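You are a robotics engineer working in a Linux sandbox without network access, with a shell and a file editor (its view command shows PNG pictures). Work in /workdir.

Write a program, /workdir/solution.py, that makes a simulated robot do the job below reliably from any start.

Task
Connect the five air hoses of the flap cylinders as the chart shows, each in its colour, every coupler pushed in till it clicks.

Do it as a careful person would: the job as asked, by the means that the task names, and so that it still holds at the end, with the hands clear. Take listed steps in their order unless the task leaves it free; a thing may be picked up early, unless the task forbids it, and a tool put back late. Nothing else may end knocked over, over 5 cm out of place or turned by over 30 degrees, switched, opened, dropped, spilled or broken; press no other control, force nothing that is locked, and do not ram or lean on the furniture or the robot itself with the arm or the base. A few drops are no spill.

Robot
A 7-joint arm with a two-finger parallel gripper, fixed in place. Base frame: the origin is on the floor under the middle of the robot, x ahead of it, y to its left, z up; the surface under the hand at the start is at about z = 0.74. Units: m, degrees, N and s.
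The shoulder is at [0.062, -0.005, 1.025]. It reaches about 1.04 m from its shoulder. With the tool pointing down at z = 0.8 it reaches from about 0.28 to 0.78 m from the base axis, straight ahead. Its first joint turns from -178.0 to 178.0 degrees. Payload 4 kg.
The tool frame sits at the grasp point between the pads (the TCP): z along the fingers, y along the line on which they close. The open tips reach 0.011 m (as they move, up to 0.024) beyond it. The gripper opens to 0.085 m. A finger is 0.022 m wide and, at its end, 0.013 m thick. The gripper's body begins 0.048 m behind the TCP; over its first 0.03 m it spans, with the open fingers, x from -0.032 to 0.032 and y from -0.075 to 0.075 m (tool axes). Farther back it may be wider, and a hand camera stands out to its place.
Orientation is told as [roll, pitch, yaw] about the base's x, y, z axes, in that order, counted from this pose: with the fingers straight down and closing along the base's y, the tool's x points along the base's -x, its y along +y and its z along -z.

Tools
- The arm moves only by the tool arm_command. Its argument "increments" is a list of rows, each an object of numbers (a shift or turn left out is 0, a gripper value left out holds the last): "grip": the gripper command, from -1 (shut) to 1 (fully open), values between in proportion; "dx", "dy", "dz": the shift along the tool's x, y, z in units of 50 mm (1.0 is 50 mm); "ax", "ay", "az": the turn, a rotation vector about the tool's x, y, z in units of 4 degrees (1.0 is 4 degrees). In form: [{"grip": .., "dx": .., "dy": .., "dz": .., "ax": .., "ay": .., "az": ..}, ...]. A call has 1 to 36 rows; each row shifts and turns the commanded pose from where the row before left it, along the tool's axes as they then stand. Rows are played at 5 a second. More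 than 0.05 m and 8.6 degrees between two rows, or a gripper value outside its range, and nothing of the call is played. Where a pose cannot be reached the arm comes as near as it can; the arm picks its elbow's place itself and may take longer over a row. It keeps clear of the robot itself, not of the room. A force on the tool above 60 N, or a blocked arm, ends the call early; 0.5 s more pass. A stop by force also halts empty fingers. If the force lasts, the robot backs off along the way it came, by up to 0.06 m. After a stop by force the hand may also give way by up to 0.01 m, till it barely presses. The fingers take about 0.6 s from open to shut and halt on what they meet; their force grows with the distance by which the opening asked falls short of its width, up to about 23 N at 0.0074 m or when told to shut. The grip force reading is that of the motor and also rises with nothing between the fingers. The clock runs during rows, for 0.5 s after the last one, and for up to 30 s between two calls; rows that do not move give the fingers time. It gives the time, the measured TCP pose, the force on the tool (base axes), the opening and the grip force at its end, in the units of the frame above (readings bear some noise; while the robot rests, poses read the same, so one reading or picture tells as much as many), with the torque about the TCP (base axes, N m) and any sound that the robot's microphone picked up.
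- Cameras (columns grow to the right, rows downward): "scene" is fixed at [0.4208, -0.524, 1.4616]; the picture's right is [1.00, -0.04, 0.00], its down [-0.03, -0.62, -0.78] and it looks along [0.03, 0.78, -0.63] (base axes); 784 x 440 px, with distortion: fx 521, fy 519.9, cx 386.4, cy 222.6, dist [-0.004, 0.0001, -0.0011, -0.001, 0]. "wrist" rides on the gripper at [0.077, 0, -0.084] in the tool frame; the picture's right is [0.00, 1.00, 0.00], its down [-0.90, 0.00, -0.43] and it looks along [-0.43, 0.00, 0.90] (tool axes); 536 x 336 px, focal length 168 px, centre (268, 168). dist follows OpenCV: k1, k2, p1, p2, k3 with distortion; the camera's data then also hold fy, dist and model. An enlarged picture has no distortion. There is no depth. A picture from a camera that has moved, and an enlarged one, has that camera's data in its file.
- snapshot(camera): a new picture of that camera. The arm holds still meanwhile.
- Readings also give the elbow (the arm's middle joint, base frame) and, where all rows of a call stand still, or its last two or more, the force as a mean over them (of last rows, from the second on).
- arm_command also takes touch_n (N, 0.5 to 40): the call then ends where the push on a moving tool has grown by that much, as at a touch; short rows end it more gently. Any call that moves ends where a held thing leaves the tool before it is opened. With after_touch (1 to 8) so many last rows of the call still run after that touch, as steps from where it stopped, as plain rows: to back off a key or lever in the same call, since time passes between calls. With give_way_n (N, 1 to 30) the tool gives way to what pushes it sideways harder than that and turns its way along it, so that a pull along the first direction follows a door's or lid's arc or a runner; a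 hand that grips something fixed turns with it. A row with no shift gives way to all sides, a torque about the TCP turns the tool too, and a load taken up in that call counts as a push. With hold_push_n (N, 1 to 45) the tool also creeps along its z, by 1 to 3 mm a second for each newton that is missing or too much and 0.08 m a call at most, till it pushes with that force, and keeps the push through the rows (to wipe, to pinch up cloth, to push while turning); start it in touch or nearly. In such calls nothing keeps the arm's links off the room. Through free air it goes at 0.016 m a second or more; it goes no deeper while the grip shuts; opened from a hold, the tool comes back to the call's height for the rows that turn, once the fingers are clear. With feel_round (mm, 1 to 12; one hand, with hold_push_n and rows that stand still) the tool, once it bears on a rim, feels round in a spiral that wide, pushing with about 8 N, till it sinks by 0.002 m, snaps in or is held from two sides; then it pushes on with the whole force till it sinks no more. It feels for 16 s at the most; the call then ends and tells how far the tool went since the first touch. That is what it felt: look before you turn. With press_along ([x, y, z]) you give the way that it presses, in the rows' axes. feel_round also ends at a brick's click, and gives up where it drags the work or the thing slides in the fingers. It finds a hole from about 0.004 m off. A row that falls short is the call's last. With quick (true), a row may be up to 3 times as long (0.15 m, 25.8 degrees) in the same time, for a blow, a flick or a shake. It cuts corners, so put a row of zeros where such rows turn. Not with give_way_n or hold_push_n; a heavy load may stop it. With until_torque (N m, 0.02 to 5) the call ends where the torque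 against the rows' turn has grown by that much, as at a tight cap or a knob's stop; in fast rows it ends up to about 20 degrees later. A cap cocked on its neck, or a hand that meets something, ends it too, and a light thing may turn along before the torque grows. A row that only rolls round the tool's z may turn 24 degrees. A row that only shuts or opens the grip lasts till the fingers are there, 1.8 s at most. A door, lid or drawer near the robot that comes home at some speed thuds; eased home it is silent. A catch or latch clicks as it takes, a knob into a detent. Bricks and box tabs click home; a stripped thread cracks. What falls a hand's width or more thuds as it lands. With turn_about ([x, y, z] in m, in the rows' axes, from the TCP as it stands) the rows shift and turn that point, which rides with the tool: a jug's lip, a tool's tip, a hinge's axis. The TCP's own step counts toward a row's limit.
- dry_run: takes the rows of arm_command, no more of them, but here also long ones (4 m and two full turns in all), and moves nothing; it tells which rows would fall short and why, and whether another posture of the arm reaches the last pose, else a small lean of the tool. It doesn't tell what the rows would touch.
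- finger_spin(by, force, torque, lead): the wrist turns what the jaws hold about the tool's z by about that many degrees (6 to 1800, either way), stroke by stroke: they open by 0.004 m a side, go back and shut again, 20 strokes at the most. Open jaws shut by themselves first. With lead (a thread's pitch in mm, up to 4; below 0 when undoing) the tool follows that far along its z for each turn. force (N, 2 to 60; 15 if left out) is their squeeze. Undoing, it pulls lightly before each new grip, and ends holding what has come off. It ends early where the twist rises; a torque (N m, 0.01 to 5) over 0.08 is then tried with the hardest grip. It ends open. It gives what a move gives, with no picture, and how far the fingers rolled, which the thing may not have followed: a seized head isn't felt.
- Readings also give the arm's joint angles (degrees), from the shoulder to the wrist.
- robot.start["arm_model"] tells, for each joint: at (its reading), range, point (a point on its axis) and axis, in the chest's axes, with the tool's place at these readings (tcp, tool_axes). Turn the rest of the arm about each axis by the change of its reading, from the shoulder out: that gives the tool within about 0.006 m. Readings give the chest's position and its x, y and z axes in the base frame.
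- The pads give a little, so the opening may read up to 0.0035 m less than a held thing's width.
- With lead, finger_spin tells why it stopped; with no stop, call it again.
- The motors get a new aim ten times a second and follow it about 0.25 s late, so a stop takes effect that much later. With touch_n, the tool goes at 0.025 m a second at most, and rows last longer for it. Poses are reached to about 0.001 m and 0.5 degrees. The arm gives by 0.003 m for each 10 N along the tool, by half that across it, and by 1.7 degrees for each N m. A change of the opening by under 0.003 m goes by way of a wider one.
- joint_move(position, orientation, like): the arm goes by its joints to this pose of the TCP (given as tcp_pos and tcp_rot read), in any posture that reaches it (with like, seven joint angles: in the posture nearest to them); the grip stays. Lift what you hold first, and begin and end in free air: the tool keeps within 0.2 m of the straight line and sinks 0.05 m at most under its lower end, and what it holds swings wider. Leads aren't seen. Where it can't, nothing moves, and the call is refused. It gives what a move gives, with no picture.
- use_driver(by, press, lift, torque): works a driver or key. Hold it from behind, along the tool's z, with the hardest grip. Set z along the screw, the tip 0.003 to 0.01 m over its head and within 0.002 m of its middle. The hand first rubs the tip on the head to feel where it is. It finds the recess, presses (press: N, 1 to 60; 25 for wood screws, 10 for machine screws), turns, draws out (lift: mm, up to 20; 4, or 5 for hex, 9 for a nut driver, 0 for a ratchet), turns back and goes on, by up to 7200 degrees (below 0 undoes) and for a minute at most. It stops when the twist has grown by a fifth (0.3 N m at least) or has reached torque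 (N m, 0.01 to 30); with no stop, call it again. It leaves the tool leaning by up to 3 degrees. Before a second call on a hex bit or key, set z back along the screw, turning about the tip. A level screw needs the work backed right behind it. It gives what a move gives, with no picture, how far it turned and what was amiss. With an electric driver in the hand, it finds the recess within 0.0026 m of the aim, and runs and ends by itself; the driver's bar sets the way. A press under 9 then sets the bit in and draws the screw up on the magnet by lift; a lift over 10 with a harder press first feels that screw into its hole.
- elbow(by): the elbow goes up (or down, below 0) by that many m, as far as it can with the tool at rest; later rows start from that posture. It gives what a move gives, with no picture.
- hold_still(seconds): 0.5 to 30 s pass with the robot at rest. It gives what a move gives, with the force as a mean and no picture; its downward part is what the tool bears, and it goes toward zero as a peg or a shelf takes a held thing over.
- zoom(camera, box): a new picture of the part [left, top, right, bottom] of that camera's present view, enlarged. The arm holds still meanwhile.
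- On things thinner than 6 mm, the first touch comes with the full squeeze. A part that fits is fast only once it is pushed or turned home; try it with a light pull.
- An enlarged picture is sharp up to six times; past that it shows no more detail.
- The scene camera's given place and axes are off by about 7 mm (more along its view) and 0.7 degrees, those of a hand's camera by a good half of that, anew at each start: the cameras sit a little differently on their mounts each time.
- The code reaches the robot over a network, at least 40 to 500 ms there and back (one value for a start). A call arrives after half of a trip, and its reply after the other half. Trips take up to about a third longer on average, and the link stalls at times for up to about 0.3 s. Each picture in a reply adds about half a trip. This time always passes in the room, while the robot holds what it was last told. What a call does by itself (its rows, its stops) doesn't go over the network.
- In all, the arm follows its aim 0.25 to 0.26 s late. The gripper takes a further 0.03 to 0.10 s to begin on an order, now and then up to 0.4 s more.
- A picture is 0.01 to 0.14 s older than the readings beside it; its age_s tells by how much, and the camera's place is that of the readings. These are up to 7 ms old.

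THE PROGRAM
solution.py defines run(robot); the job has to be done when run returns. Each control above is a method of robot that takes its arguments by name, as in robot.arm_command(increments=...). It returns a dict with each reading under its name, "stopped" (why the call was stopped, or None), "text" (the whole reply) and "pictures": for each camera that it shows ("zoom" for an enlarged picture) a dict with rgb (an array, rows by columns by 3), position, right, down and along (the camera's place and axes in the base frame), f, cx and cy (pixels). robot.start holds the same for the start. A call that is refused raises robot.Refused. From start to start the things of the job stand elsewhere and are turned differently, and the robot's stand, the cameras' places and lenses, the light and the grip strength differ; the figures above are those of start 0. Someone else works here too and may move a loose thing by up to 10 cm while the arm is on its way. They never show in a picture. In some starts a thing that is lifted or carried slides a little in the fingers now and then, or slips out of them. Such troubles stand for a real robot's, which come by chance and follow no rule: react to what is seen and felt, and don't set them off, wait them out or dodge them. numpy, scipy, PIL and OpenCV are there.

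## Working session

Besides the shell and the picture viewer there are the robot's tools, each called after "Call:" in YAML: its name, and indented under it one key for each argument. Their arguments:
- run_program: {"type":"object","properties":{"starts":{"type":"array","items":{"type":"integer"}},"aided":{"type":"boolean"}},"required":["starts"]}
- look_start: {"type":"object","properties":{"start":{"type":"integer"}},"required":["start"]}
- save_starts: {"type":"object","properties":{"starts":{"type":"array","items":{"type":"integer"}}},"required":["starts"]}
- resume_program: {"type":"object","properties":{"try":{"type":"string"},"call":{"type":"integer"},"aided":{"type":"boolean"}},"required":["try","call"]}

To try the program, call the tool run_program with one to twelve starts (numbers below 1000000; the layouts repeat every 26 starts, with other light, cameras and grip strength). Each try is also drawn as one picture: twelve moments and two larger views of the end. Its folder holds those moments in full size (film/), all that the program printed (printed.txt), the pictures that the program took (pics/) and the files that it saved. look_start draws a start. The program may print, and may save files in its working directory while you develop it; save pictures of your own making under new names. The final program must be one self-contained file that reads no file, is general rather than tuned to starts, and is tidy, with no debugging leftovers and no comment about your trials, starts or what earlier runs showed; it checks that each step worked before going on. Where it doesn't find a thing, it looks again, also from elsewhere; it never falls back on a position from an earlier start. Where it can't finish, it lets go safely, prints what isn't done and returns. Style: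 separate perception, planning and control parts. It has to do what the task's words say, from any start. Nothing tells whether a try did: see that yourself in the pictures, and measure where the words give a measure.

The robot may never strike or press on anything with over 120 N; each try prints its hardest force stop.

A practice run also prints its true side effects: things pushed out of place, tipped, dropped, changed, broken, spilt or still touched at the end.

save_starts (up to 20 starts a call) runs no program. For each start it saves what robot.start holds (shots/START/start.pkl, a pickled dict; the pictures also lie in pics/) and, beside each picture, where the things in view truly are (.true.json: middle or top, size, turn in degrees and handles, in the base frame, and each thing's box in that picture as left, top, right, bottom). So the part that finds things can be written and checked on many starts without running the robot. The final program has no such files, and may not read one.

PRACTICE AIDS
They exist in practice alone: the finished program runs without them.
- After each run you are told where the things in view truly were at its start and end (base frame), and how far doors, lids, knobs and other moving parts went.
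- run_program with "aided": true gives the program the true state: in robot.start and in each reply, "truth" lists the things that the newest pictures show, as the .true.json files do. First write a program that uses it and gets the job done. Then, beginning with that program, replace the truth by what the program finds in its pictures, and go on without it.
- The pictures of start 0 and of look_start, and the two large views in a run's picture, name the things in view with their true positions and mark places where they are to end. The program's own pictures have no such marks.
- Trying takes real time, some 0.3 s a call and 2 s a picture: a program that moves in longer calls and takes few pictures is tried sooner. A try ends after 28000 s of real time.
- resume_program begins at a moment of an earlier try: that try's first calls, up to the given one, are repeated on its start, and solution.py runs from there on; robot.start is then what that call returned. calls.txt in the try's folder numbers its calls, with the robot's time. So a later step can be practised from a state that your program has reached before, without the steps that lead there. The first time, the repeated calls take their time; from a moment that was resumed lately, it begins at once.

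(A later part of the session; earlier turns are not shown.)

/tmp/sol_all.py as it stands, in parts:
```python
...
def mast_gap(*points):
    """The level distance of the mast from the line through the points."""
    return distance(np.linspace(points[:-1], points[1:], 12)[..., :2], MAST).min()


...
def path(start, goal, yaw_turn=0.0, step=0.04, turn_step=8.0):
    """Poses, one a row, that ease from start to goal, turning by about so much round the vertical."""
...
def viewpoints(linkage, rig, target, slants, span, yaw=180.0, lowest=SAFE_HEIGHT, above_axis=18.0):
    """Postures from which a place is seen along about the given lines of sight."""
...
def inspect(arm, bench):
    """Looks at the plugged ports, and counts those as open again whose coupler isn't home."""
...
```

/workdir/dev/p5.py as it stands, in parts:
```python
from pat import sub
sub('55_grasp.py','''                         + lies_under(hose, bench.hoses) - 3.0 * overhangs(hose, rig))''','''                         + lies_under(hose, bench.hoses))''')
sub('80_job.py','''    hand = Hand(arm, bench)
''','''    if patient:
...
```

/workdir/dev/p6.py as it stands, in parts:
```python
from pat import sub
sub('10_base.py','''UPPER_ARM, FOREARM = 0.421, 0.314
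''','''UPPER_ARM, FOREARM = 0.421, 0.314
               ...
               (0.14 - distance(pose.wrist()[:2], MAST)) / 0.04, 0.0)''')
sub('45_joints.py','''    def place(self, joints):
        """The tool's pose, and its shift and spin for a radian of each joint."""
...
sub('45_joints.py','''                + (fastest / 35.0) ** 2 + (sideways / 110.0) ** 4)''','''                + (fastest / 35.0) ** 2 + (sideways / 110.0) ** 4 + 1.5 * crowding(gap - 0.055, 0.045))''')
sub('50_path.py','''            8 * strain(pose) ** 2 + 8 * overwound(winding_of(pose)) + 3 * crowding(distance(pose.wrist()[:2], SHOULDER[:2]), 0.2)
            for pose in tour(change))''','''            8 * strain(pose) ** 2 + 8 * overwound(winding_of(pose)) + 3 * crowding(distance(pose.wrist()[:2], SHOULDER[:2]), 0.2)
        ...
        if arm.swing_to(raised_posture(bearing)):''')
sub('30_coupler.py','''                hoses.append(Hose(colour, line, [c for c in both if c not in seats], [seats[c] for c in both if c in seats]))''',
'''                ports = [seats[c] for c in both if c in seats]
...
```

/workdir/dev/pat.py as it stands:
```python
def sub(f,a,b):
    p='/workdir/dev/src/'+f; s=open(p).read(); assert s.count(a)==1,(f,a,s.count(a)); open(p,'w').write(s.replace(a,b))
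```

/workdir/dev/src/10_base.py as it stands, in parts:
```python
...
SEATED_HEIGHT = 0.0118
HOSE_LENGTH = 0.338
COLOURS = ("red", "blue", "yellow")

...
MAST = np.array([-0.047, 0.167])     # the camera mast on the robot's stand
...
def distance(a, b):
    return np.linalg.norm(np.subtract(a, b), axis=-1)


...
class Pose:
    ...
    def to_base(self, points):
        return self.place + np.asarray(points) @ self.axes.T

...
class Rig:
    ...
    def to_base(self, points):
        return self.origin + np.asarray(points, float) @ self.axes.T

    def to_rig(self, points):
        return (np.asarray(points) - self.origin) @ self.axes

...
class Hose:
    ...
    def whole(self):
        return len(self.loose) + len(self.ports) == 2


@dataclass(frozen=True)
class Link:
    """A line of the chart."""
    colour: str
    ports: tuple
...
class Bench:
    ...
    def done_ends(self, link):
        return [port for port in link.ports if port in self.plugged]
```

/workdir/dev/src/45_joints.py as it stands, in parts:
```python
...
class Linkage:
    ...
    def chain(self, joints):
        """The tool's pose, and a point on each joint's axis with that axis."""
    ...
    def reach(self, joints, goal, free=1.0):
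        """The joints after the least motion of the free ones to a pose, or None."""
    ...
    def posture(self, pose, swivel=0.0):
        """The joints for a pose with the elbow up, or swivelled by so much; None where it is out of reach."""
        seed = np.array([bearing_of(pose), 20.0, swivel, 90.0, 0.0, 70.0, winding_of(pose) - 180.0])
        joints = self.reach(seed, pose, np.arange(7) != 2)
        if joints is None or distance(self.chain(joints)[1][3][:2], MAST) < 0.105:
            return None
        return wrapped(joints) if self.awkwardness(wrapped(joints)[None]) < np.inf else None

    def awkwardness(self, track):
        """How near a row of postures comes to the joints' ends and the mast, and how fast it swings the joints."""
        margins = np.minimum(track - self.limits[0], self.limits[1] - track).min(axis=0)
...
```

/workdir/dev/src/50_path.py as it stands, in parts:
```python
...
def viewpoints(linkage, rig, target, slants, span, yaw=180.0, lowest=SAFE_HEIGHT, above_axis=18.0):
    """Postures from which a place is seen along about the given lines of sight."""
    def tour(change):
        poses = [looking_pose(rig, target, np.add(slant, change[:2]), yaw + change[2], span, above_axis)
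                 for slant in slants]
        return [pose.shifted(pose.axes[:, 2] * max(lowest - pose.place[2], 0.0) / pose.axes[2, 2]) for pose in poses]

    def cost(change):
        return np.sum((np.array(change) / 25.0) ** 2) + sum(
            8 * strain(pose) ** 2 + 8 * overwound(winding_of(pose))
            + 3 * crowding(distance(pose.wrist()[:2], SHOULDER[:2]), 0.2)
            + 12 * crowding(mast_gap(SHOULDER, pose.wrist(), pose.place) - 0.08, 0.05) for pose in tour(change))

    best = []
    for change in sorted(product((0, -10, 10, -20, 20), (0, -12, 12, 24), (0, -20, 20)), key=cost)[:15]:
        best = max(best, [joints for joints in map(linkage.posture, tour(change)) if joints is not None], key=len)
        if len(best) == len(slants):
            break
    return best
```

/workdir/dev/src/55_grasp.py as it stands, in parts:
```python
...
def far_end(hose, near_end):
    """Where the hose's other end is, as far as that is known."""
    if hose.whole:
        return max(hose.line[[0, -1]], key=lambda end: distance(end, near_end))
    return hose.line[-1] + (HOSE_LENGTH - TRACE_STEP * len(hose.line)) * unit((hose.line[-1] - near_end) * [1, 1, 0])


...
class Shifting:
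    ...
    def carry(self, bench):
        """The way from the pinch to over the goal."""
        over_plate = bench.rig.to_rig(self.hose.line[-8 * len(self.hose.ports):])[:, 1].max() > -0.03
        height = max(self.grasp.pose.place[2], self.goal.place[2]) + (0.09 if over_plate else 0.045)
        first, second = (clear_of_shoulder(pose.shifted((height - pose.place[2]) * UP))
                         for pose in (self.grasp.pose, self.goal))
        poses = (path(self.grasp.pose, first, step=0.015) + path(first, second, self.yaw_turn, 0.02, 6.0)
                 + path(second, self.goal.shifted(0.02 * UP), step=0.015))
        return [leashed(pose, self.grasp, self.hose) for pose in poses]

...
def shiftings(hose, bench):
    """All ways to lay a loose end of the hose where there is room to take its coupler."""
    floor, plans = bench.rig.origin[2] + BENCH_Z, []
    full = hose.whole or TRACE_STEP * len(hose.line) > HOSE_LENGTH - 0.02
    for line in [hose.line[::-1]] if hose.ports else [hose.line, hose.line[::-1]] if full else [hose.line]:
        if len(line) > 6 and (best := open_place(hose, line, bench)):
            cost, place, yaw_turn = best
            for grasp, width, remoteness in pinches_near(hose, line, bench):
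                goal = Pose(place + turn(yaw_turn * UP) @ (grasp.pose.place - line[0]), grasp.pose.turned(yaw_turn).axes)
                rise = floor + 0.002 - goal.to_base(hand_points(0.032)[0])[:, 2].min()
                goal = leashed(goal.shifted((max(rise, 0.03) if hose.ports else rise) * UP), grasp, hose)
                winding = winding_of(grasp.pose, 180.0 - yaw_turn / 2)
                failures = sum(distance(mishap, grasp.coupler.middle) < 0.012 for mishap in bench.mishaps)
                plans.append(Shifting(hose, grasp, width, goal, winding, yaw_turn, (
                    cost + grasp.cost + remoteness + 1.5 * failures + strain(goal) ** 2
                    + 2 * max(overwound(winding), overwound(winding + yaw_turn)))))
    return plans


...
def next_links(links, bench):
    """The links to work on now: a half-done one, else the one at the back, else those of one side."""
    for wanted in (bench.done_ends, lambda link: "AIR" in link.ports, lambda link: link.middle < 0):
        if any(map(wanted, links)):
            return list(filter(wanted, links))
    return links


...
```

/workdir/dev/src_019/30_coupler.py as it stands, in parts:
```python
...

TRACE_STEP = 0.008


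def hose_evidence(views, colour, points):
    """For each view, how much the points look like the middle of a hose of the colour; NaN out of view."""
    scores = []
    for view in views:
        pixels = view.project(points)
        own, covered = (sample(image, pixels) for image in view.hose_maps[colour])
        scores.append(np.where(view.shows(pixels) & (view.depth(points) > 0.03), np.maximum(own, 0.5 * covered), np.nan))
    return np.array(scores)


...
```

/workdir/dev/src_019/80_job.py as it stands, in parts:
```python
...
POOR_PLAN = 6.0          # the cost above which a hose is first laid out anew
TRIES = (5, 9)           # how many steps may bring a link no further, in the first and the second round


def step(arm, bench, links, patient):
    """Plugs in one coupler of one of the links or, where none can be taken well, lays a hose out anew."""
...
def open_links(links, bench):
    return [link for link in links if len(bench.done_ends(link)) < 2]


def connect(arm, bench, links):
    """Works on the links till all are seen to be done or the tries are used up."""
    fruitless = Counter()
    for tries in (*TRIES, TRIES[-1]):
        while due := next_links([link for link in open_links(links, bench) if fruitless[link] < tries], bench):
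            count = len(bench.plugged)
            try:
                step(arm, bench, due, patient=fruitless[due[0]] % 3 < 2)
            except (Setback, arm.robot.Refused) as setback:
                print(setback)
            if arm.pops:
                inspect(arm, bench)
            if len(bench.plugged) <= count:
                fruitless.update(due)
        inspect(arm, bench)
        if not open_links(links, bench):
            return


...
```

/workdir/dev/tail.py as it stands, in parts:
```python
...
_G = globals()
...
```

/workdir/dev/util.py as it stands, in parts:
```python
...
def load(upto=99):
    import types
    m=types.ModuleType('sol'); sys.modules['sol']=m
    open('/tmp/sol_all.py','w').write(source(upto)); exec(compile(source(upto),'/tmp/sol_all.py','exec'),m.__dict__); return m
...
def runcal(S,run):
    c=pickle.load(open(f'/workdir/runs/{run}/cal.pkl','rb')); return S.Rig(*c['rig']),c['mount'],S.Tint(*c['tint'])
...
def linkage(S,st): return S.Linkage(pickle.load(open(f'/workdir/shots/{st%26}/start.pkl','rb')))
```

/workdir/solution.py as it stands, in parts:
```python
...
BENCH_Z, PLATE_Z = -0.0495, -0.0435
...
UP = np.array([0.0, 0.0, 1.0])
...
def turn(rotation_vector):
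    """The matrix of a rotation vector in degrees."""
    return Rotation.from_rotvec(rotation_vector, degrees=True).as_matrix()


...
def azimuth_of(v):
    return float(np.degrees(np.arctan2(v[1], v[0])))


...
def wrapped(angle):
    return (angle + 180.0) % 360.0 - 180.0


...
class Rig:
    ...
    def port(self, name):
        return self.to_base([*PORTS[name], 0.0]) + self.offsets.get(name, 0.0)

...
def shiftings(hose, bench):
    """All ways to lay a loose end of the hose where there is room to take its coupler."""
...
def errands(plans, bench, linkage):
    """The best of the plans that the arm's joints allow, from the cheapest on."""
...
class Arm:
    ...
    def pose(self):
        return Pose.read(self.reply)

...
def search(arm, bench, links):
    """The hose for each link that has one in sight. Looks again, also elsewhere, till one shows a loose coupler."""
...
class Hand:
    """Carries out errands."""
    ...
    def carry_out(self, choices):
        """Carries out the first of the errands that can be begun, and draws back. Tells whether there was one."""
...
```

```bash
cd /workdir/dev && python3 - <<'E'
from pat import sub
sub('45_joints.py','''        if joints is None or distance(self.chain(joints)[1][3][:2], MAST) < 0.105:
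''','''        if joints is None or min(distance(point[:2], MAST) for point in self.chain(joints)[1][3::2]) < 0.105:
''')
sub('10_base.py','''        return len(self.loose) + len(self.ports) == 2
''','''        return len(self.loose) + len(self.ports) == 2

    @property
    def traced(self):
        """Whether the line runs from end to end."""
        return self.whole or TRACE_STEP * len(self.line) > HOSE_LENGTH - 0.02
''')
sub('10_base.py','''HOSE_LENGTH = 0.338
''','''HOSE_LENGTH, TRACE_STEP = 0.338, 0.008
''')
sub('30_coupler.py','''TRACE_STEP = 0.008


def hose_evidence''','''def hose_evidence''')
sub('55_grasp.py','''    if hose.whole:
        return max(''','''    if hose.traced:
        return max(''')
sub('55_grasp.py','''    full = hose.whole or TRACE_STEP * len(hose.line) > HOSE_LENGTH - 0.02
    for line in [hose.line[::-1]] if hose.ports else [hose.line, hose.line[::-1]] if full else [hose.line]:
''','''    lines = [hose.line[::-1]] if hose.ports else [hose.line, hose.line[::-1]] if hose.traced else [hose.line]
    for line in lines:
''')
sub('55_grasp.py','''        over_plate = bench.rig.to_rig(self.hose.line[-8 * len(self.hose.ports):])[:, 1].max() > -0.03
''','''        dragged = self.hose.line[-8:] if self.hose.ports else self.hose.line
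        over_plate = bench.rig.to_rig(dragged)[:, 1].max() > -0.03
''')
sub('80_job.py','''    fruitless = Counter()
    for tries in (*TRIES, TRIES[-1]):
        while due := next_links([link for link in open_links(links, bench) if fruitless[link] < tries], bench):
            count = len(bench.plugged)
            try:
                step(arm, bench, due, patient=fruitless[due[0]] % 3 < 2)
            except (Setback, arm.robot.Refused) as setback:
                print(setback)
            if arm.pops:
                inspect(arm, bench)
            if len(bench.plugged) <= count:
                fruitless.update(due)
''','''    def stage(link):
        return link, len(bench.done_ends(link))

    fruitless = Counter()
    for tries in TRIES:
        while due := next_links([link for link in open_links(links, bench) if fruitless[stage(link)] < tries], bench):
            count, stages = len(bench.plugged), [stage(link) for link in due]
            try:
                step(arm, bench, due, patient=fruitless[stages[0]] % 4 < 3)
            except (Setback, arm.robot.Refused) as setback:
                print(setback)
            if arm.pops:
                inspect(arm, bench)
            if len(bench.plugged) <= count:
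                fruitless.update(stages)
''')
sub('80_job.py','''TRIES = (5, 9)           # how many steps may bring a link no further, in the first and the second round
''','''TRIES = (6, 9, 10)       # how many steps may bring a link no further, round by round
''')
E
python3 t45.py | grep -v '^ \[\|^\[\['; cat > t46.py <<'E'
from util import *
S=load(); np.set_printoptions(suppress=True,linewidth=220,precision=2)
seen=set()
for run in sorted(glob.glob('/workdir/runs/01[89]_*')):
    run=os.path.basename(run); st=int(run.split('start')[1]); L=linkage(S,st); rig=runcal(S,run)[0]
    key=tuple(np.round(rig.origin[:2]/0.02).astype(int))
    if key in seen: continue
    seen.add(key); row=[]
    for place in ((-0.21,-0.12),(-0.36,-0.22),(-0.3,-0.15),(-0.24,-0.08),(0.21,-0.12),(0.36,-0.22)):
        for sl in S.SURVEY_SLANTS:
            T=rig.to_base([*place,-0.01]); js=S.viewpoints(L,rig,T,sl,0.44)
            g=min([S.mast_gap(*L.chain(j)[1][1::2],L.place(j)[0].place) for j in js],default=9)
            row.append(f'{len(js)}/{g:.2f}')
    print(st,rig.origin[:2],*row)
E
python3 t46.py
```

```text
21 290
   [-0.28  -0.012  0.005] k 35 lean 25.0 to [-0.196 -0.151 -0.029] turn -29 cost 1.0 1.0
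   [-0.292 -0.022  0.005] k 33 lean 0.0 to [-0.211 -0.153 -0.029] turn -29 cost 1.1 1.2
   [-0.292 -0.022  0.005] k 33 lean 45.0 to [-0.211 -0.153 -0.029] turn -29 cost 1.1 3.3
40 281
   [-0.279 -0.015  0.003] k 35 lean 25.0 to [-0.195 -0.152 -0.03 ] turn -29 cost 1.0 1.0
   [-0.292 -0.024  0.002] k 33 lean 25.0 to [-0.211 -0.154 -0.032] turn -29 cost 1.1 1.3
   [-0.292 -0.024  0.002] k 33 lean 45.0 to [-0.211 -0.154 -0.032] turn -29 cost 1.3 3.6
57 248
   [-0.2    0.027 -0.003] k 37 lean 45.0 to [-0.155 -0.159 -0.038] turn -39 cost 1.5 1.5
   [-0.247 -0.016  0.002] k 29 lean 25.0 to [-0.218 -0.163 -0.032] turn -39 cost 1.9 2.0
   [-0.259 -0.025  0.003] k 27 lean 25.0 to [-0.234 -0.163 -0.031] turn -39 cost 2.2 2.3
95 41
   [0.022 0.112 0.121] k 23 lean 45.0 to [-0.117 -0.041  0.07 ] turn 119 cost 7.1 7.2
   [-0.005  0.157  0.085] k 31 lean 45.0 to [-0.143 -0.086  0.035] turn 119 cost 7.2 7.5
   [0.01  0.135 0.103] k 27 lean 45.0 to [-0.131 -0.063  0.053] turn 119 cost 7.6 8.3
119 35
   [0.044 0.094 0.118] k 23 lean 45.0 to [ 0.09  -0.108  0.078] turn -112 cost 5.7 5.7
   [0.045 0.066 0.132] k 19 lean 25.0 to [ 0.065 -0.094  0.087] turn -112 cost 6.5 6.5
   [0.037 0.052 0.132] k 17 lean 25.0 to [ 0.059 -0.086  0.088] turn -112 cost 6.9 7.0
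142 23
   [0.038 0.087 0.116] k 21 lean 45.0 to [ 0.068 -0.095  0.102] turn -121 cost 7.5 7.6
   [0.037 0.073 0.125] k 19 lean 45.0 to [ 0.056 -0.083  0.105] turn -121 cost 7.6 7.6
   [0.032 0.058 0.128] k 17 lean 45.0 to [ 0.047 -0.074  0.109] turn -121 cost 8.1 8.6
423 24
   [0.036 0.074 0.123] k 19 lean 45.0 to [ 0.085 -0.05   0.107] turn -95 cost 5.6 5.6
   [0.031 0.059 0.126] k 17 lean 45.0 to [ 0.072 -0.045  0.109] turn -95 cost 6.2 6.2
   [0.024 0.045 0.124] k 15 lean 45.0 to [ 0.062 -0.038  0.108] turn -95 cost 6.6 7.4
10 [0.53 0.39] 3/0.12 3/0.14 3/0.03 2/0.13 3/0.07 3/0.14 3/0.08 3/0.14 3/0.13 3/0.20 3/0.14 3/0.20
11 [0.57 0.36] 3/0.12 3/0.17 3/0.09 3/0.11 3/0.09 3/0.15 3/0.10 3/0.15 3/0.13 3/0.20 3/0.12 3/0.16
16 [0.6  0.25] 3/0.15 3/0.16 3/0.10 3/0.12 3/0.10 3/0.16 3/0.13 3/0.15 3/0.19 3/0.20 3/0.20 3/0.19
17 [0.57 0.22] 3/0.16 3/0.15 3/0.08 3/0.15 3/0.13 3/0.13 3/0.13 3/0.15 3/0.14 3/0.20 3/0.19 3/0.16
19 [0.46 0.39] 3/0.07 3/0.15 3/0.06 2/0.09 3/0.04 2/0.12 3/0.08 3/0.12 3/0.14 3/0.19 3/0.12 3/0.19
2 [0.53 0.32] 3/0.12 3/0.16 3/0.11 3/0.09 3/0.06 3/0.14 3/0.12 3/0.16 3/0.14 3/0.20 3/0.13 3/0.18
20 [0.57 0.29] 3/0.12 3/0.17 3/0.08 3/0.13 3/0.05 3/0.15 3/0.12 3/0.17 3/0.15 3/0.20 3/0.20 3/0.20
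3 [0.6  0.32] 3/0.12 3/0.18 3/0.07 3/0.14 3/0.11 3/0.16 3/0.12 3/0.13 3/0.15 3/0.20 3/0.20 3/0.18
5 [0.5  0.29] 3/0.04 3/0.16 3/0.11 3/0.11 3/0.09 3/0.12 3/0.10 3/0.15 3/0.14 3/0.20 3/0.13 3/0.13
7 [0.61 0.39] 3/0.12 3/0.12 3/0.06 3/0.14 3/0.11 3/0.13 3/0.12 3/0.16 3/0.15 3/0.20 3/0.19 3/0.20
13 [0.53 0.46] 3/0.08 3/0.14 2/0.10 3/0.04 3/0.08 3/0.06 3/0.08 3/0.12 3/0.12 3/0.19 3/0.15 3/0.20
18 [0.57 0.43] 3/0.09 3/0.15 3/0.05 3/0.04 3/0.09 3/0.13 3/0.10 3/0.13 3/0.13 3/0.20 3/0.19 3/0.20
```

```bash
cd /workdir/dev && python3 - <<'E'
from pat import sub
sub('45_joints.py','''        joints = self.reach(seed, pose, np.arange(7) != 2)
        if joints is None or min(distance(point[:2], MAST) for point in self.chain(joints)[1][3::2]) < 0.105:
            return None
        return wrapped(joints) if self.awkwardness(wrapped(joints)[None]) < np.inf else None
''','''        joints = self.reach(seed, pose, np.arange(7) != 2)
        if joints is None or self.awkwardness(wrapped(joints)[None]) == np.inf:
            return None
        shoulder, elbow, wrist = self.chain(joints)[1][1::2]
        clear = min(distance([elbow[:2], wrist[:2]], MAST)) > 0.105 and mast_gap(shoulder, elbow, wrist, pose.place) > 0.07
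        return wrapped(joints) if clear else None
''')
sub('50_path.py','''(0, -12, 12, 24), (0, -20, 20)), key=cost)[:15]:''','''(0, -12, 12, -24, 24), (0, -20, 20)), key=cost)[:40]:''')
E
time python3 t46.py
cat > sabotage.py <<'E'


# ---- development: swing a half-plugged hose to the back on purpose ----
_done = set()
_step = step
def step(arm, bench, links, patient):
    link = links[0]
    if len(bench.done_ends(link)) == 1 and link not in _done and len(_done) < 2 and (link.colour == "red" or len(bench.plugged) >= 5):
        _done.add(link)
        hose = search(arm, bench, [link]).get(link)
        if hose:
            rig, mouth = bench.rig, bench.rig.port(hose.ports[0])
            end = hose.line[-1]
            side = np.sign((end - mouth) @ rig.right)
            off = np.random.default_rng(int(1e6 * abs(end[0])) % 1000).uniform(15, 55)
            place = mouth + 0.2 * (turn(-side * off * UP) @ rig.back); place[2] = rig.origin[2] + BENCH_Z
            keep = _G["open_place"]
            _G["open_place"] = lambda h, l, b: (0.0, place, wrapped(azimuth_of(place - mouth) - azimuth_of(end - mouth)))
            plans = [p for p in shiftings(hose, bench) if distance(hose.line, p.grasp.coupler.middle).argmin() < 26]
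            _G["open_place"] = keep
            print("SABOTAGE", link, Hand(arm, bench).carry_out(errands(plans, bench, arm.linkage)))
    _step(arm, bench, links, patient)
E
cd /workdir && cat dev/src/*.py dev/tail.py dev/sabotage.py > solution.py && python3 -m py_compile solution.py
```

```text
10 [0.53 0.39] 3/0.15 3/0.18 3/0.11 3/0.13 3/0.12 3/0.16 3/0.14 3/0.14 3/0.13 3/0.20 3/0.14 3/0.20
11 [0.57 0.36] 3/0.15 3/0.17 3/0.13 3/0.15 3/0.12 3/0.17 3/0.15 3/0.15 3/0.13 3/0.20 3/0.12 3/0.16
16 [0.6  0.25] 3/0.15 3/0.16 3/0.14 3/0.12 3/0.17 3/0.16 3/0.13 3/0.19 3/0.19 3/0.20 3/0.20 3/0.19
17 [0.57 0.22] 3/0.16 3/0.15 3/0.15 3/0.15 3/0.15 3/0.18 3/0.13 3/0.15 3/0.14 3/0.20 3/0.19 3/0.16
19 [0.46 0.39] 3/0.13 3/0.15 3/0.12 3/0.15 3/0.12 3/0.13 3/0.13 3/0.17 3/0.14 3/0.19 3/0.12 3/0.19
2 [0.53 0.32] 3/0.17 3/0.16 3/0.11 3/0.16 3/0.12 3/0.14 3/0.16 3/0.19 3/0.14 3/0.20 3/0.13 3/0.18
20 [0.57 0.29] 3/0.12 3/0.17 3/0.14 3/0.17 3/0.13 3/0.15 3/0.13 3/0.17 3/0.15 3/0.20 3/0.20 3/0.20
3 [0.6  0.32] 3/0.16 3/0.18 3/0.13 3/0.14 3/0.15 3/0.18 3/0.18 3/0.13 3/0.15 3/0.20 3/0.20 3/0.18
5 [0.5  0.29] 3/0.15 3/0.16 3/0.14 3/0.15 3/0.13 3/0.12 3/0.15 3/0.15 3/0.14 3/0.20 3/0.13 3/0.13
7 [0.61 0.39] 3/0.17 3/0.12 3/0.11 3/0.15 3/0.14 3/0.18 3/0.16 3/0.19 3/0.15 3/0.20 3/0.19 3/0.20
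13 [0.53 0.46] 3/0.13 3/0.14 3/0.11 3/0.12 3/0.12 3/0.14 3/0.13 3/0.17 3/0.12 3/0.19 3/0.15 3/0.20
18 [0.57 0.43] 3/0.14 3/0.15 3/0.13 3/0.14 3/0.14 3/0.17 3/0.14 3/0.13 3/0.13 3/0.20 3/0.19 3/0.20
real	0m36.286s
user	0m35.759s
sys	0m0.102s
```

Call:
run_program:
  starts: [23,24,25,1,18,5,13,7,16,21]
  aided: true

```text
start 23: the program ran to its end; ended at 1585 s after 627 calls; force stops 0; side effects: none; picture: runs/021_start23/film.png
truly, at the start (base frame, m): air hose middle [0.297, 0.547, 0.772]; hose coupler middle [0.13, 0.629, 0.747], turned -121.0 degrees; hose coupler middle [0.474, 0.502, 0.771], turned 93.0 degrees; air hose middle [0.323, 0.315, 0.744]; hose coupler middle [0.205, 0.463, 0.747], turned 34.0 degrees; hose coupler middle [0.449, 0.173, 0.747], turned -135.0 degrees; air hose middle [0.39, 0.385, 0.744]; hose coupler middle [0.26, 0.523, 0.747], turned 52.0 degrees; hose coupler middle [0.515, 0.242, 0.747], turned -144.0 degrees; air hose middle [0.623, 0.091, 0.744]; hose coupler middle [0.484, 0.221, 0.747], turned 53.0 degrees; hose coupler middle [0.755, -0.044, 0.747], turned -138.0 degrees; air hose middle [0.785, 0.019, 0.744]; hose coupler middle [0.653, 0.155, 0.747], turned 45.0 degrees; hose coupler middle [0.911, -0.123, 0.747], turned -138.0 degrees
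truly, at the end (base frame, m): air hose middle [0.575, 0.404, 0.891]; hose coupler middle [0.555, 0.505, 0.801], turned -124.0 degrees; hose coupler middle [0.605, 0.321, 0.801], turned 75.0 degrees; air hose middle [0.505, 0.44, 0.852]; hose coupler middle [0.419, 0.561, 0.76], turned 33.0 degrees; hose coupler middle [0.573, 0.353, 0.801], turned -131.0 degrees; air hose middle [0.478, 0.465, 0.892]; hose coupler middle [0.39, 0.537, 0.806], turned -7.0 degrees; hose coupler middle [0.542, 0.384, 0.801], turned -144.0 degrees; air hose middle [0.703, 0.234, 0.901]; hose coupler middle [0.666, 0.259, 0.801], turned 54.0 degrees; hose coupler middle [0.735, 0.191, 0.801], turned -95.0 degrees; air hose middle [0.726, 0.198, 0.877]; hose coupler middle [0.636, 0.29, 0.801], turned 74.0 degrees; hose coupler middle [0.82, 0.106, 0.801], turned -118.0 degrees
found the rig from 31 sightings of its ports
the chart shows: red hose from IN to AIR; yellow hose from left ROD to A; yellow hose from C to right ROD; blue hose from left REAR to B; blue hose from D to right REAR
laid a red hose out anew
a red coupler clicked into IN
laid a red hose out anew
SABOTAGE red hose from IN to AIR True
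laid a red hose out anew
a red coupler clicked into AIR
a yellow coupler clicked into left ROD
a yellow coupler clicked into A
a blue coupler clicked into B
laid a blue hose out anew
SABOTAGE blue hose from left REAR to B True
laid a blue hose out anew
laid a blue hose out anew
laid a blue hose out anew
laid a blue hose out anew
laid a blue hose out anew
laid a blue hose out anew
a blue coupler clicked into right REAR
a blue coupler clicked into D
a yellow coupler clicked into right ROD
a yellow coupler clicked into C
laid a blue hose out anew
laid a blue hose out anew
laid a blue hose out anew
laid a blue hose out anew
not done: blue hose from left REAR to B

start 24: the program ran to its end; ended at 1591 s after 636 calls; force stops 0; side effects: none; picture: runs/021_start24/film.png
truly, at the start (base frame, m): air hose middle [0.144, 0.348, 0.744]; hose coupler middle [-0.012, 0.456, 0.747], turned 59.0 degrees; hose coupler middle [0.294, 0.232, 0.747], turned -128.0 degrees; air hose middle [0.231, 0.434, 0.744]; hose coupler middle [0.124, 0.591, 0.747], turned 63.0 degrees; hose coupler middle [0.33, 0.273, 0.747], turned -153.0 degrees; air hose middle [0.268, 0.348, 0.744]; hose coupler middle [0.164, 0.506, 0.747], turned 36.0 degrees; hose coupler middle [0.365, 0.185, 0.747], turned -149.0 degrees; air hose middle [0.655, -0.12, 0.743]; hose coupler middle [0.545, -0.25, 0.688], turned 42.0 degrees; hose coupler middle [0.801, -0.004, 0.748], turned 78.0 degrees; air hose middle [0.578, -0.005, 0.749]; hose coupler middle [0.441, 0.126, 0.747], turned -131.0 degrees; hose coupler middle [0.719, -0.131, 0.747], turned 50.0 degrees
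truly, at the end (base frame, m): air hose middle [0.438, 0.365, 0.877]; hose coupler middle [0.397, 0.442, 0.769], turned -20.0 degrees; hose coupler middle [0.499, 0.287, 0.801], turned -89.0 degrees; air hose middle [0.43, 0.373, 0.898]; hose coupler middle [0.368, 0.417, 0.802], turned -14.0 degrees; hose coupler middle [0.467, 0.317, 0.801], turned -173.0 degrees; air hose middle [0.369, 0.424, 0.889]; hose coupler middle [0.284, 0.501, 0.802], turned -21.0 degrees; hose coupler middle [0.436, 0.348, 0.801], turned -115.0 degrees; air hose middle [0.593, 0.185, 0.902]; hose coupler middle [0.561, 0.224, 0.801], turned 20.0 degrees; hose coupler middle [0.629, 0.155, 0.801], turned -158.0 degrees; air hose middle [0.623, 0.166, 0.875]; hose coupler middle [0.53, 0.255, 0.801], turned -106.0 degrees; hose coupler middle [0.714, 0.071, 0.801], turned 48.0 degrees
found the rig from 27 sightings of its ports
the chart shows: red hose from IN to AIR; yellow hose from C to right ROD; yellow hose from left ROD to A; blue hose from D to right REAR; blue hose from left REAR to B
a red coupler clicked into IN
laid a red hose out anew
SABOTAGE red hose from IN to AIR True
laid a red hose out anew
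laid a red hose out anew
laid a red hose out anew
laid a red hose out anew
laid a red hose out anew
laid a red hose out anew
a blue coupler clicked into left REAR
a blue coupler clicked into B
a yellow coupler clicked into left ROD
a yellow coupler clicked into A
laid a blue hose out anew
a yellow coupler clicked into C
laid a yellow hose out anew
SABOTAGE yellow hose from C to right ROD True
laid a yellow hose out anew
a yellow coupler clicked into right ROD
a blue coupler clicked into D
a blue coupler clicked into right REAR
laid a red hose out anew
the coupler can't be brought to its port as it is held
laid a red hose out anew
the fingers didn't get hold
not done: red hose from IN to AIR

start 25: the program ran to its end; ended at 1288 s after 491 calls; force stops 0; side effects: none; picture: runs/021_start25/film.png
truly, at the start (base frame, m): air hose middle [0.224, 0.278, 0.744]; hose coupler middle [0.085, 0.407, 0.747], turned 42.0 degrees; hose coupler middle [0.377, 0.167, 0.747], turned -118.0 degrees; air hose middle [0.237, 0.337, 0.744]; hose coupler middle [0.103, 0.471, 0.747], turned 53.0 degrees; hose coupler middle [0.365, 0.197, 0.747], turned -141.0 degrees; air hose middle [0.33, 0.323, 0.744]; hose coupler middle [0.187, 0.447, 0.747], turned 50.0 degrees; hose coupler middle [0.467, 0.193, 0.747], turned -133.0 degrees; air hose middle [0.42, 0.033, 0.744]; hose coupler middle [0.283, 0.164, 0.747], turned 48.0 degrees; hose coupler middle [0.55, -0.105, 0.747], turned -139.0 degrees; air hose middle [0.693, -0.001, 0.744]; hose coupler middle [0.55, 0.123, 0.747], turned 50.0 degrees; hose coupler middle [0.83, -0.132, 0.747], turned -134.0 degrees
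truly, at the end (base frame, m): air hose middle [0.477, 0.386, 0.893]; hose coupler middle [0.499, 0.287, 0.801], turned 135.0 degrees; hose coupler middle [0.449, 0.47, 0.801], turned -48.0 degrees; air hose middle [0.414, 0.369, 0.899]; hose coupler middle [0.367, 0.417, 0.801], turned 127.0 degrees; hose coupler middle [0.467, 0.317, 0.801], turned -112.0 degrees; air hose middle [0.359, 0.425, 0.888]; hose coupler middle [0.283, 0.502, 0.801], turned 155.0 degrees; hose coupler middle [0.437, 0.349, 0.801], turned -105.0 degrees; air hose middle [0.592, 0.192, 0.901]; hose coupler middle [0.561, 0.224, 0.801], turned 94.0 degrees; hose coupler middle [0.629, 0.155, 0.801], turned -105.0 degrees; air hose middle [0.626, 0.169, 0.877]; hose coupler middle [0.53, 0.255, 0.801], turned 47.0 degrees; hose coupler middle [0.714, 0.071, 0.801], turned -94.0 degrees
found the rig from 30 sightings of its ports
the chart shows: red hose from IN to AIR; yellow hose from left ROD to A; yellow hose from C to right ROD; blue hose from left REAR to B; blue hose from D to right REAR
laid a red hose out anew
laid a red hose out anew
a red coupler clicked into IN
laid a red hose out anew
SABOTAGE red hose from IN to AIR True
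laid a red hose out anew
a red coupler clicked into AIR
a yellow coupler clicked into A
laid a yellow hose out anew
a yellow coupler clicked into left ROD
a blue coupler clicked into B
laid a blue hose out anew
SABOTAGE blue hose from left REAR to B True
laid a blue hose out anew
a blue coupler clicked into left REAR
a yellow coupler clicked into right ROD
a yellow coupler clicked into C
a blue coupler clicked into right REAR
a blue coupler clicked into D
done: all five hoses are connected

start 1: the program ran to its end; ended at 1007 s after 417 calls; force stops 0; side effects: none; picture: runs/021_start1/film.png
truly, at the start (base frame, m): air hose middle [0.119, 0.478, 0.744]; hose coupler middle [-0.006, 0.621, 0.747], turned 46.0 degrees; hose coupler middle [0.237, 0.33, 0.747], turned -145.0 degrees; air hose middle [0.194, 0.533, 0.744]; hose coupler middle [0.091, 0.691, 0.747], turned -150.0 degrees; hose coupler middle [0.275, 0.362, 0.747], turned -160.0 degrees; air hose middle [0.286, 0.454, 0.746]; hose coupler middle [0.119, 0.537, 0.747], turned -103.0 degrees; hose coupler middle [0.423, 0.327, 0.747], turned 37.0 degrees; air hose middle [0.511, 0.164, 0.744]; hose coupler middle [0.379, 0.3, 0.747], turned 50.0 degrees; hose coupler middle [0.637, 0.022, 0.747], turned -141.0 degrees; air hose middle [0.436, 0.109, 0.744]; hose coupler middle [0.289, 0.229, 0.747], turned 51.0 degrees; hose coupler middle [0.577, -0.018, 0.747], turned -132.0 degrees
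truly, at the end (base frame, m): air hose middle [0.447, 0.496, 0.892]; hose coupler middle [0.463, 0.393, 0.801], turned 126.0 degrees; hose coupler middle [0.414, 0.576, 0.801], turned -30.0 degrees; air hose middle [0.386, 0.48, 0.899]; hose coupler middle [0.332, 0.523, 0.801], turned 28.0 degrees; hose coupler middle [0.432, 0.424, 0.801], turned -115.0 degrees; air hose middle [0.335, 0.541, 0.887]; hose coupler middle [0.248, 0.608, 0.801], turned -65.0 degrees; hose coupler middle [0.401, 0.455, 0.801], turned -73.0 degrees; air hose middle [0.564, 0.299, 0.901]; hose coupler middle [0.525, 0.33, 0.801], turned 22.0 degrees; hose coupler middle [0.594, 0.262, 0.801], turned -174.0 degrees; air hose middle [0.584, 0.269, 0.875]; hose coupler middle [0.494, 0.361, 0.801], turned 131.0 degrees; hose coupler middle [0.679, 0.177, 0.801], turned -89.0 degrees
found the rig from 33 sightings of its ports
the chart shows: red hose from IN to AIR; yellow hose from left ROD to A; yellow hose from C to right ROD; blue hose from left REAR to B; blue hose from D to right REAR
a red coupler clicked into IN
laid a red hose out anew
SABOTAGE red hose from IN to AIR True
laid a red hose out anew
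a red coupler clicked into AIR
a yellow coupler clicked into left ROD
a yellow coupler clicked into A
a blue coupler clicked into B
laid a blue hose out anew
SABOTAGE blue hose from left REAR to B True
laid a blue hose out anew
a blue coupler clicked into left REAR
a blue coupler clicked into D
a blue coupler clicked into right REAR
a yellow coupler clicked into right ROD
a yellow coupler clicked into C
done: all five hoses are connected

start 18: the program ran to its end; ended at 1897 s after 650 calls; force stops 0; side effects: none; picture: runs/021_start18/film.png
truly, at the start (base frame, m): air hose middle [0.266, 0.453, 0.746]; hose coupler middle [0.137, 0.586, 0.747], turned -126.0 degrees; hose coupler middle [0.349, 0.286, 0.747], turned -49.0 degrees; air hose middle [0.331, 0.392, 0.745]; hose coupler middle [0.221, 0.546, 0.748], turned -37.0 degrees; hose coupler middle [0.433, 0.232, 0.747], turned -149.0 degrees; air hose middle [0.31, 0.575, 0.744]; hose coupler middle [0.185, 0.717, 0.747], turned 42.0 degrees; hose coupler middle [0.428, 0.427, 0.747], turned -141.0 degrees; air hose middle [0.569, 0.178, 0.744]; hose coupler middle [0.422, 0.298, 0.747], turned 46.0 degrees; hose coupler middle [0.719, 0.063, 0.747], turned -130.0 degrees; air hose middle [0.599, 0.142, 0.746]; hose coupler middle [0.505, 0.307, 0.748], turned 26.0 degrees; hose coupler middle [0.692, -0.024, 0.748], turned -147.0 degrees
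truly, at the end (base frame, m): air hose middle [0.552, 0.52, 0.894]; hose coupler middle [0.52, 0.612, 0.801], turned -12.0 degrees; hose coupler middle [0.569, 0.428, 0.801], turned -86.0 degrees; air hose middle [0.492, 0.555, 0.86]; hose coupler middle [0.427, 0.675, 0.763], turned 64.0 degrees; hose coupler middle [0.538, 0.459, 0.801], turned 143.0 degrees; air hose middle [0.452, 0.576, 0.884]; hose coupler middle [0.354, 0.643, 0.804], turned 8.0 degrees; hose coupler middle [0.507, 0.49, 0.801], turned -159.0 degrees; air hose middle [0.666, 0.328, 0.902]; hose coupler middle [0.632, 0.366, 0.801], turned 22.0 degrees; hose coupler middle [0.7, 0.297, 0.801], turned -170.0 degrees; air hose middle [0.695, 0.306, 0.874]; hose coupler middle [0.601, 0.396, 0.801], turned -122.0 degrees; hose coupler middle [0.784, 0.212, 0.801], turned 136.0 degrees
found the rig from 33 sightings of its ports
the chart shows: red hose from IN to AIR; yellow hose from left ROD to A; yellow hose from C to right ROD; blue hose from left REAR to B; blue hose from D to right REAR
a red coupler clicked into IN
laid a red hose out anew
SABOTAGE red hose from IN to AIR True
laid a red hose out anew
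a red coupler clicked into AIR
a yellow coupler clicked into left ROD
laid a yellow hose out anew
a yellow coupler clicked into A
a blue coupler clicked into B
laid a blue hose out anew
SABOTAGE blue hose from left REAR to B True
laid a blue hose out anew
laid a blue hose out anew
laid a blue hose out anew
laid a blue hose out anew
laid a blue hose out anew
laid a blue hose out anew
a yellow coupler clicked into right ROD
a yellow coupler clicked into C
a blue coupler clicked into D
a blue coupler clicked into right REAR
laid a blue hose out anew
laid a blue hose out anew
laid a blue hose out anew
laid a blue hose out anew
not done: blue hose from left REAR to B

start 5: the program ran to its end; ended at 1488 s after 608 calls; force stops 0; side effects: none; picture: runs/021_start5/film.png
truly, at the start (base frame, m): air hose middle [0.232, 0.229, 0.744]; hose coupler middle [0.097, 0.362, 0.747], turned 49.0 degrees; hose coupler middle [0.36, 0.089, 0.747], turned -138.0 degrees; air hose middle [0.225, 0.302, 0.744]; hose coupler middle [0.098, 0.443, 0.747], turned 49.0 degrees; hose coupler middle [0.346, 0.156, 0.747], turned -143.0 degrees; air hose middle [0.266, 0.372, 0.744]; hose coupler middle [0.129, 0.503, 0.747], turned 47.0 degrees; hose coupler middle [0.397, 0.235, 0.747], turned -136.0 degrees; air hose middle [0.589, 0.017, 0.746]; hose coupler middle [0.456, 0.15, 0.747], turned 44.0 degrees; hose coupler middle [0.743, -0.092, 0.747], turned -27.0 degrees; air hose middle [0.658, -0.043, 0.744]; hose coupler middle [0.553, 0.114, 0.747], turned 40.0 degrees; hose coupler middle [0.756, -0.205, 0.747], turned -148.0 degrees
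truly, at the end (base frame, m): air hose middle [0.477, 0.379, 0.894]; hose coupler middle [0.45, 0.47, 0.801], turned 60.0 degrees; hose coupler middle [0.499, 0.287, 0.801], turned -86.0 degrees; air hose middle [0.408, 0.399, 0.866]; hose coupler middle [0.332, 0.495, 0.764], turned 29.0 degrees; hose coupler middle [0.467, 0.318, 0.801], turned -110.0 degrees; air hose middle [0.375, 0.431, 0.889]; hose coupler middle [0.283, 0.502, 0.803], turned 5.0 degrees; hose coupler middle [0.436, 0.348, 0.802], turned -102.0 degrees; air hose middle [0.598, 0.199, 0.901]; hose coupler middle [0.56, 0.224, 0.801], turned 49.0 degrees; hose coupler middle [0.63, 0.155, 0.801], turned -75.0 degrees; air hose middle [0.62, 0.164, 0.878]; hose coupler middle [0.53, 0.255, 0.801], turned 47.0 degrees; hose coupler middle [0.714, 0.071, 0.801], turned -99.0 degrees
found the rig from 28 sightings of its ports
the chart shows: red hose from IN to AIR; yellow hose from left ROD to A; yellow hose from C to right ROD; blue hose from left REAR to B; blue hose from D to right REAR
a red coupler clicked into IN
laid a red hose out anew
SABOTAGE red hose from IN to AIR True
laid a red hose out anew
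a red coupler clicked into AIR
a yellow coupler clicked into A
a yellow coupler clicked into left ROD
a blue coupler clicked into B
laid a blue hose out anew
SABOTAGE blue hose from left REAR to B True
laid a blue hose out anew
laid a blue hose out anew
laid a blue hose out anew
laid a blue hose out anew
laid a blue hose out anew
laid a blue hose out anew
a blue coupler clicked into right REAR
a blue coupler clicked into D
a yellow coupler clicked into right ROD
a yellow coupler clicked into C
laid a blue hose out anew
laid a blue hose out anew
laid a blue hose out anew
laid a blue hose out anew
not done: blue hose from left REAR to B

start 13: the program ran to its end; ended at 1108 s after 420 calls; force stops 0; side effects: none; picture: runs/021_start13/film.png
truly, at the start (base frame, m): air hose middle [0.223, 0.487, 0.744]; hose coupler middle [0.081, 0.613, 0.747], turned 48.0 degrees; hose coupler middle [0.358, 0.354, 0.747], turned -134.0 degrees; air hose middle [0.368, 0.497, 0.746]; hose coupler middle [0.205, 0.59, 0.747], turned -26.0 degrees; hose coupler middle [0.503, 0.367, 0.747], turned 42.0 degrees; air hose middle [0.275, 0.564, 0.744]; hose coupler middle [0.141, 0.687, 0.747], turned -135.0 degrees; hose coupler middle [0.339, 0.395, 0.75], turned 101.0 degrees; air hose middle [0.524, 0.281, 0.744]; hose coupler middle [0.386, 0.41, 0.747], turned -155.0 degrees; hose coupler middle [0.654, 0.143, 0.747], turned -141.0 degrees; air hose middle [0.628, 0.128, 0.744]; hose coupler middle [0.478, 0.243, 0.747], turned 52.0 degrees; hose coupler middle [0.773, 0.006, 0.747], turned -131.0 degrees
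truly, at the end (base frame, m): air hose middle [0.516, 0.552, 0.894]; hose coupler middle [0.485, 0.647, 0.802], turned -54.0 degrees; hose coupler middle [0.534, 0.463, 0.801], turned -91.0 degrees; air hose middle [0.46, 0.549, 0.899]; hose coupler middle [0.403, 0.594, 0.801], turned 16.0 degrees; hose coupler middle [0.503, 0.495, 0.801], turned -157.0 degrees; air hose middle [0.396, 0.606, 0.89]; hose coupler middle [0.318, 0.678, 0.801], turned 8.0 degrees; hose coupler middle [0.472, 0.525, 0.801], turned -75.0 degrees; air hose middle [0.626, 0.37, 0.902]; hose coupler middle [0.596, 0.401, 0.801], turned 119.0 degrees; hose coupler middle [0.665, 0.333, 0.801], turned -109.0 degrees; air hose middle [0.662, 0.348, 0.877]; hose coupler middle [0.565, 0.432, 0.801], turned 85.0 degrees; hose coupler middle [0.749, 0.248, 0.802], turned -101.0 degrees
found the rig from 30 sightings of its ports
the chart shows: red hose from IN to AIR; yellow hose from left ROD to A; yellow hose from C to right ROD; blue hose from left REAR to B; blue hose from D to right REAR
a red coupler clicked into IN
laid a red hose out anew
SABOTAGE red hose from IN to AIR True
laid a red hose out anew
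a red coupler clicked into AIR
a blue coupler clicked into left REAR
a blue coupler clicked into B
a yellow coupler clicked into left ROD
laid a yellow hose out anew
SABOTAGE yellow hose from left ROD to A True
laid a yellow hose out anew
laid a yellow hose out anew
a yellow coupler clicked into A
a yellow coupler clicked into right ROD
a yellow coupler clicked into C
a blue coupler clicked into right REAR
a blue coupler clicked into D
done: all five hoses are connected

start 7: the program ran to its end; ended at 1007 s after 408 calls; force stops 0; side effects: none; picture: runs/021_start7/film.png
truly, at the start (base frame, m): air hose middle [0.275, 0.471, 0.744]; hose coupler middle [0.136, 0.599, 0.747], turned 51.0 degrees; hose coupler middle [0.407, 0.335, 0.747], turned -140.0 degrees; air hose middle [0.319, 0.528, 0.744]; hose coupler middle [0.196, 0.672, 0.747], turned 42.0 degrees; hose coupler middle [0.452, 0.394, 0.747], turned -131.0 degrees; air hose middle [0.351, 0.437, 0.744]; hose coupler middle [0.241, 0.591, 0.747], turned 32.0 degrees; hose coupler middle [0.467, 0.286, 0.747], turned -143.0 degrees; air hose middle [0.737, 0.098, 0.744]; hose coupler middle [0.622, 0.248, 0.747], turned 44.0 degrees; hose coupler middle [0.846, -0.058, 0.747], turned -148.0 degrees; air hose middle [0.596, 0.065, 0.744]; hose coupler middle [0.457, 0.194, 0.747], turned 48.0 degrees; hose coupler middle [0.729, -0.07, 0.747], turned -135.0 degrees
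truly, at the end (base frame, m): air hose middle [0.587, 0.491, 0.892]; hose coupler middle [0.605, 0.393, 0.801], turned 114.0 degrees; hose coupler middle [0.555, 0.576, 0.801], turned 12.0 degrees; air hose middle [0.536, 0.478, 0.896]; hose coupler middle [0.474, 0.523, 0.801], turned 86.0 degrees; hose coupler middle [0.573, 0.424, 0.801], turned -119.0 degrees; air hose middle [0.47, 0.539, 0.888]; hose coupler middle [0.389, 0.608, 0.801], turned 77.0 degrees; hose coupler middle [0.542, 0.455, 0.801], turned -108.0 degrees; air hose middle [0.706, 0.3, 0.902]; hose coupler middle [0.667, 0.33, 0.801], turned 13.0 degrees; hose coupler middle [0.735, 0.261, 0.801], turned -127.0 degrees; air hose middle [0.729, 0.268, 0.877]; hose coupler middle [0.636, 0.361, 0.801], turned 33.0 degrees; hose coupler middle [0.82, 0.177, 0.801], turned 178.0 degrees
found the rig from 30 sightings of its ports
the chart shows: red hose from IN to AIR; yellow hose from C to right ROD; yellow hose from left ROD to A; blue hose from D to right REAR; blue hose from left REAR to B
there is no room for the fingers
a red coupler clicked into IN
laid a red hose out anew
SABOTAGE red hose from IN to AIR True
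laid a red hose out anew
a red coupler clicked into AIR
a yellow coupler clicked into A
a yellow coupler clicked into left ROD
a blue coupler clicked into B
laid a blue hose out anew
SABOTAGE blue hose from left REAR to B True
a blue coupler clicked into left REAR
a blue coupler clicked into D
a blue coupler clicked into right REAR
a yellow coupler clicked into C
a yellow coupler clicked into right ROD
done: all five hoses are connected

start 16: the program ran to its end; ended at 1210 s after 423 calls; force stops 0; side effects: none; picture: runs/021_start16/film.png
truly, at the start (base frame, m): air hose middle [0.337, 0.196, 0.744]; hose coupler middle [0.193, 0.319, 0.747], turned 53.0 degrees; hose coupler middle [0.474, 0.065, 0.747], turned -134.0 degrees; air hose middle [0.327, 0.406, 0.744]; hose coupler middle [0.186, 0.533, 0.747], turned 54.0 degrees; hose coupler middle [0.462, 0.273, 0.747], turned -137.0 degrees; air hose middle [0.34, 0.269, 0.744]; hose coupler middle [0.2, 0.396, 0.747], turned 48.0 degrees; hose coupler middle [0.474, 0.134, 0.747], turned -135.0 degrees; air hose middle [0.706, -0.019, 0.744]; hose coupler middle [0.572, 0.114, 0.747], turned -121.0 degrees; hose coupler middle [0.82, -0.17, 0.747], turned -151.0 degrees; air hose middle [0.731, -0.072, 0.746]; hose coupler middle [0.563, 0.016, 0.747], turned 59.0 degrees; hose coupler middle [0.901, -0.156, 0.747], turned -109.0 degrees
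truly, at the end (base frame, m): air hose middle [0.58, 0.346, 0.895]; hose coupler middle [0.555, 0.434, 0.801], turned 40.0 degrees; hose coupler middle [0.604, 0.251, 0.801], turned -80.0 degrees; air hose middle [0.516, 0.342, 0.895]; hose coupler middle [0.473, 0.382, 0.801], turned 32.0 degrees; hose coupler middle [0.573, 0.283, 0.801], turned -117.0 degrees; air hose middle [0.456, 0.383, 0.888]; hose coupler middle [0.389, 0.466, 0.801], turned -3.0 degrees; hose coupler middle [0.542, 0.313, 0.801], turned -149.0 degrees; air hose middle [0.703, 0.166, 0.901]; hose coupler middle [0.667, 0.189, 0.801], turned 37.0 degrees; hose coupler middle [0.736, 0.12, 0.801], turned -97.0 degrees; air hose middle [0.729, 0.127, 0.877]; hose coupler middle [0.636, 0.22, 0.801], turned 31.0 degrees; hose coupler middle [0.82, 0.036, 0.801], turned -173.0 degrees
found the rig from 30 sightings of its ports
the chart shows: red hose from IN to AIR; yellow hose from left ROD to A; yellow hose from C to right ROD; blue hose from left REAR to B; blue hose from D to right REAR
a red coupler clicked into IN
laid a red hose out anew
SABOTAGE red hose from IN to AIR True
laid a red hose out anew
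a red coupler clicked into AIR
a blue coupler clicked into B
a blue coupler clicked into left REAR
a yellow coupler clicked into left ROD
laid a yellow hose out anew
SABOTAGE yellow hose from left ROD to A True
a yellow coupler clicked into A
the coupler in left REAR has come out
a blue coupler clicked into left REAR
a blue coupler clicked into right REAR
a blue coupler clicked into D
a yellow coupler clicked into C
a yellow coupler clicked into right ROD
done: all five hoses are connected

start 21: the program ran to its end; ended at 1456 s after 556 calls; force stops 0; side effects: none; picture: runs/021_start21/film.png
truly, at the start (base frame, m): air hose middle [0.217, 0.352, 0.744]; hose coupler middle [0.072, 0.475, 0.747], turned 54.0 degrees; hose coupler middle [0.355, 0.222, 0.747], turned -134.0 degrees; air hose middle [0.397, 0.312, 0.746]; hose coupler middle [0.235, 0.408, 0.747], turned -30.0 degrees; hose coupler middle [0.539, 0.189, 0.747], turned 47.0 degrees; air hose middle [0.334, 0.341, 0.745]; hose coupler middle [0.206, 0.481, 0.748], turned -114.0 degrees; hose coupler middle [0.448, 0.189, 0.748], turned 12.0 degrees; air hose middle [0.569, 0.061, 0.744]; hose coupler middle [0.425, 0.184, 0.747], turned 62.0 degrees; hose coupler middle [0.708, -0.069, 0.747], turned -137.0 degrees; air hose middle [0.718, -0.034, 0.744]; hose coupler middle [0.604, 0.117, 0.747], turned 40.0 degrees; hose coupler middle [0.825, -0.19, 0.747], turned -144.0 degrees
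truly, at the end (base frame, m): air hose middle [0.542, 0.399, 0.877]; hose coupler middle [0.52, 0.47, 0.801], turned 131.0 degrees; hose coupler middle [0.569, 0.286, 0.802], turned -88.0 degrees; air hose middle [0.519, 0.401, 0.876]; hose coupler middle [0.439, 0.418, 0.804], turned 20.0 degrees; hose coupler middle [0.539, 0.317, 0.801], turned -158.0 degrees; air hose middle [0.429, 0.422, 0.885]; hose coupler middle [0.354, 0.502, 0.801], turned 171.0 degrees; hose coupler middle [0.507, 0.348, 0.801], turned 56.0 degrees; air hose middle [0.664, 0.193, 0.901]; hose coupler middle [0.631, 0.224, 0.801], turned 75.0 degrees; hose coupler middle [0.7, 0.155, 0.801], turned -105.0 degrees; air hose middle [0.698, 0.168, 0.877]; hose coupler middle [0.601, 0.255, 0.801], turned 24.0 degrees; hose coupler middle [0.785, 0.071, 0.801], turned -107.0 degrees
found the rig from 31 sightings of its ports
the chart shows: red hose from IN to AIR; yellow hose from C to right ROD; yellow hose from left ROD to A; blue hose from D to right REAR; blue hose from left REAR to B
a red coupler clicked into IN
laid a red hose out anew
SABOTAGE red hose from IN to AIR True
laid a red hose out anew
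a red coupler clicked into AIR
a blue coupler clicked into left REAR
a blue coupler clicked into B
a yellow coupler clicked into left ROD
laid a yellow hose out anew
SABOTAGE yellow hose from left ROD to A True
laid a yellow hose out anew
the coupler isn't where it was seen
laid a yellow hose out anew
laid a yellow hose out anew
laid a yellow hose out anew
laid a yellow hose out anew
a yellow coupler clicked into right ROD
a yellow coupler clicked into C
a blue coupler clicked into right REAR
a blue coupler clicked into D
laid a yellow hose out anew
laid a yellow hose out anew
a yellow coupler clicked into A
done: all five hoses are connected
```

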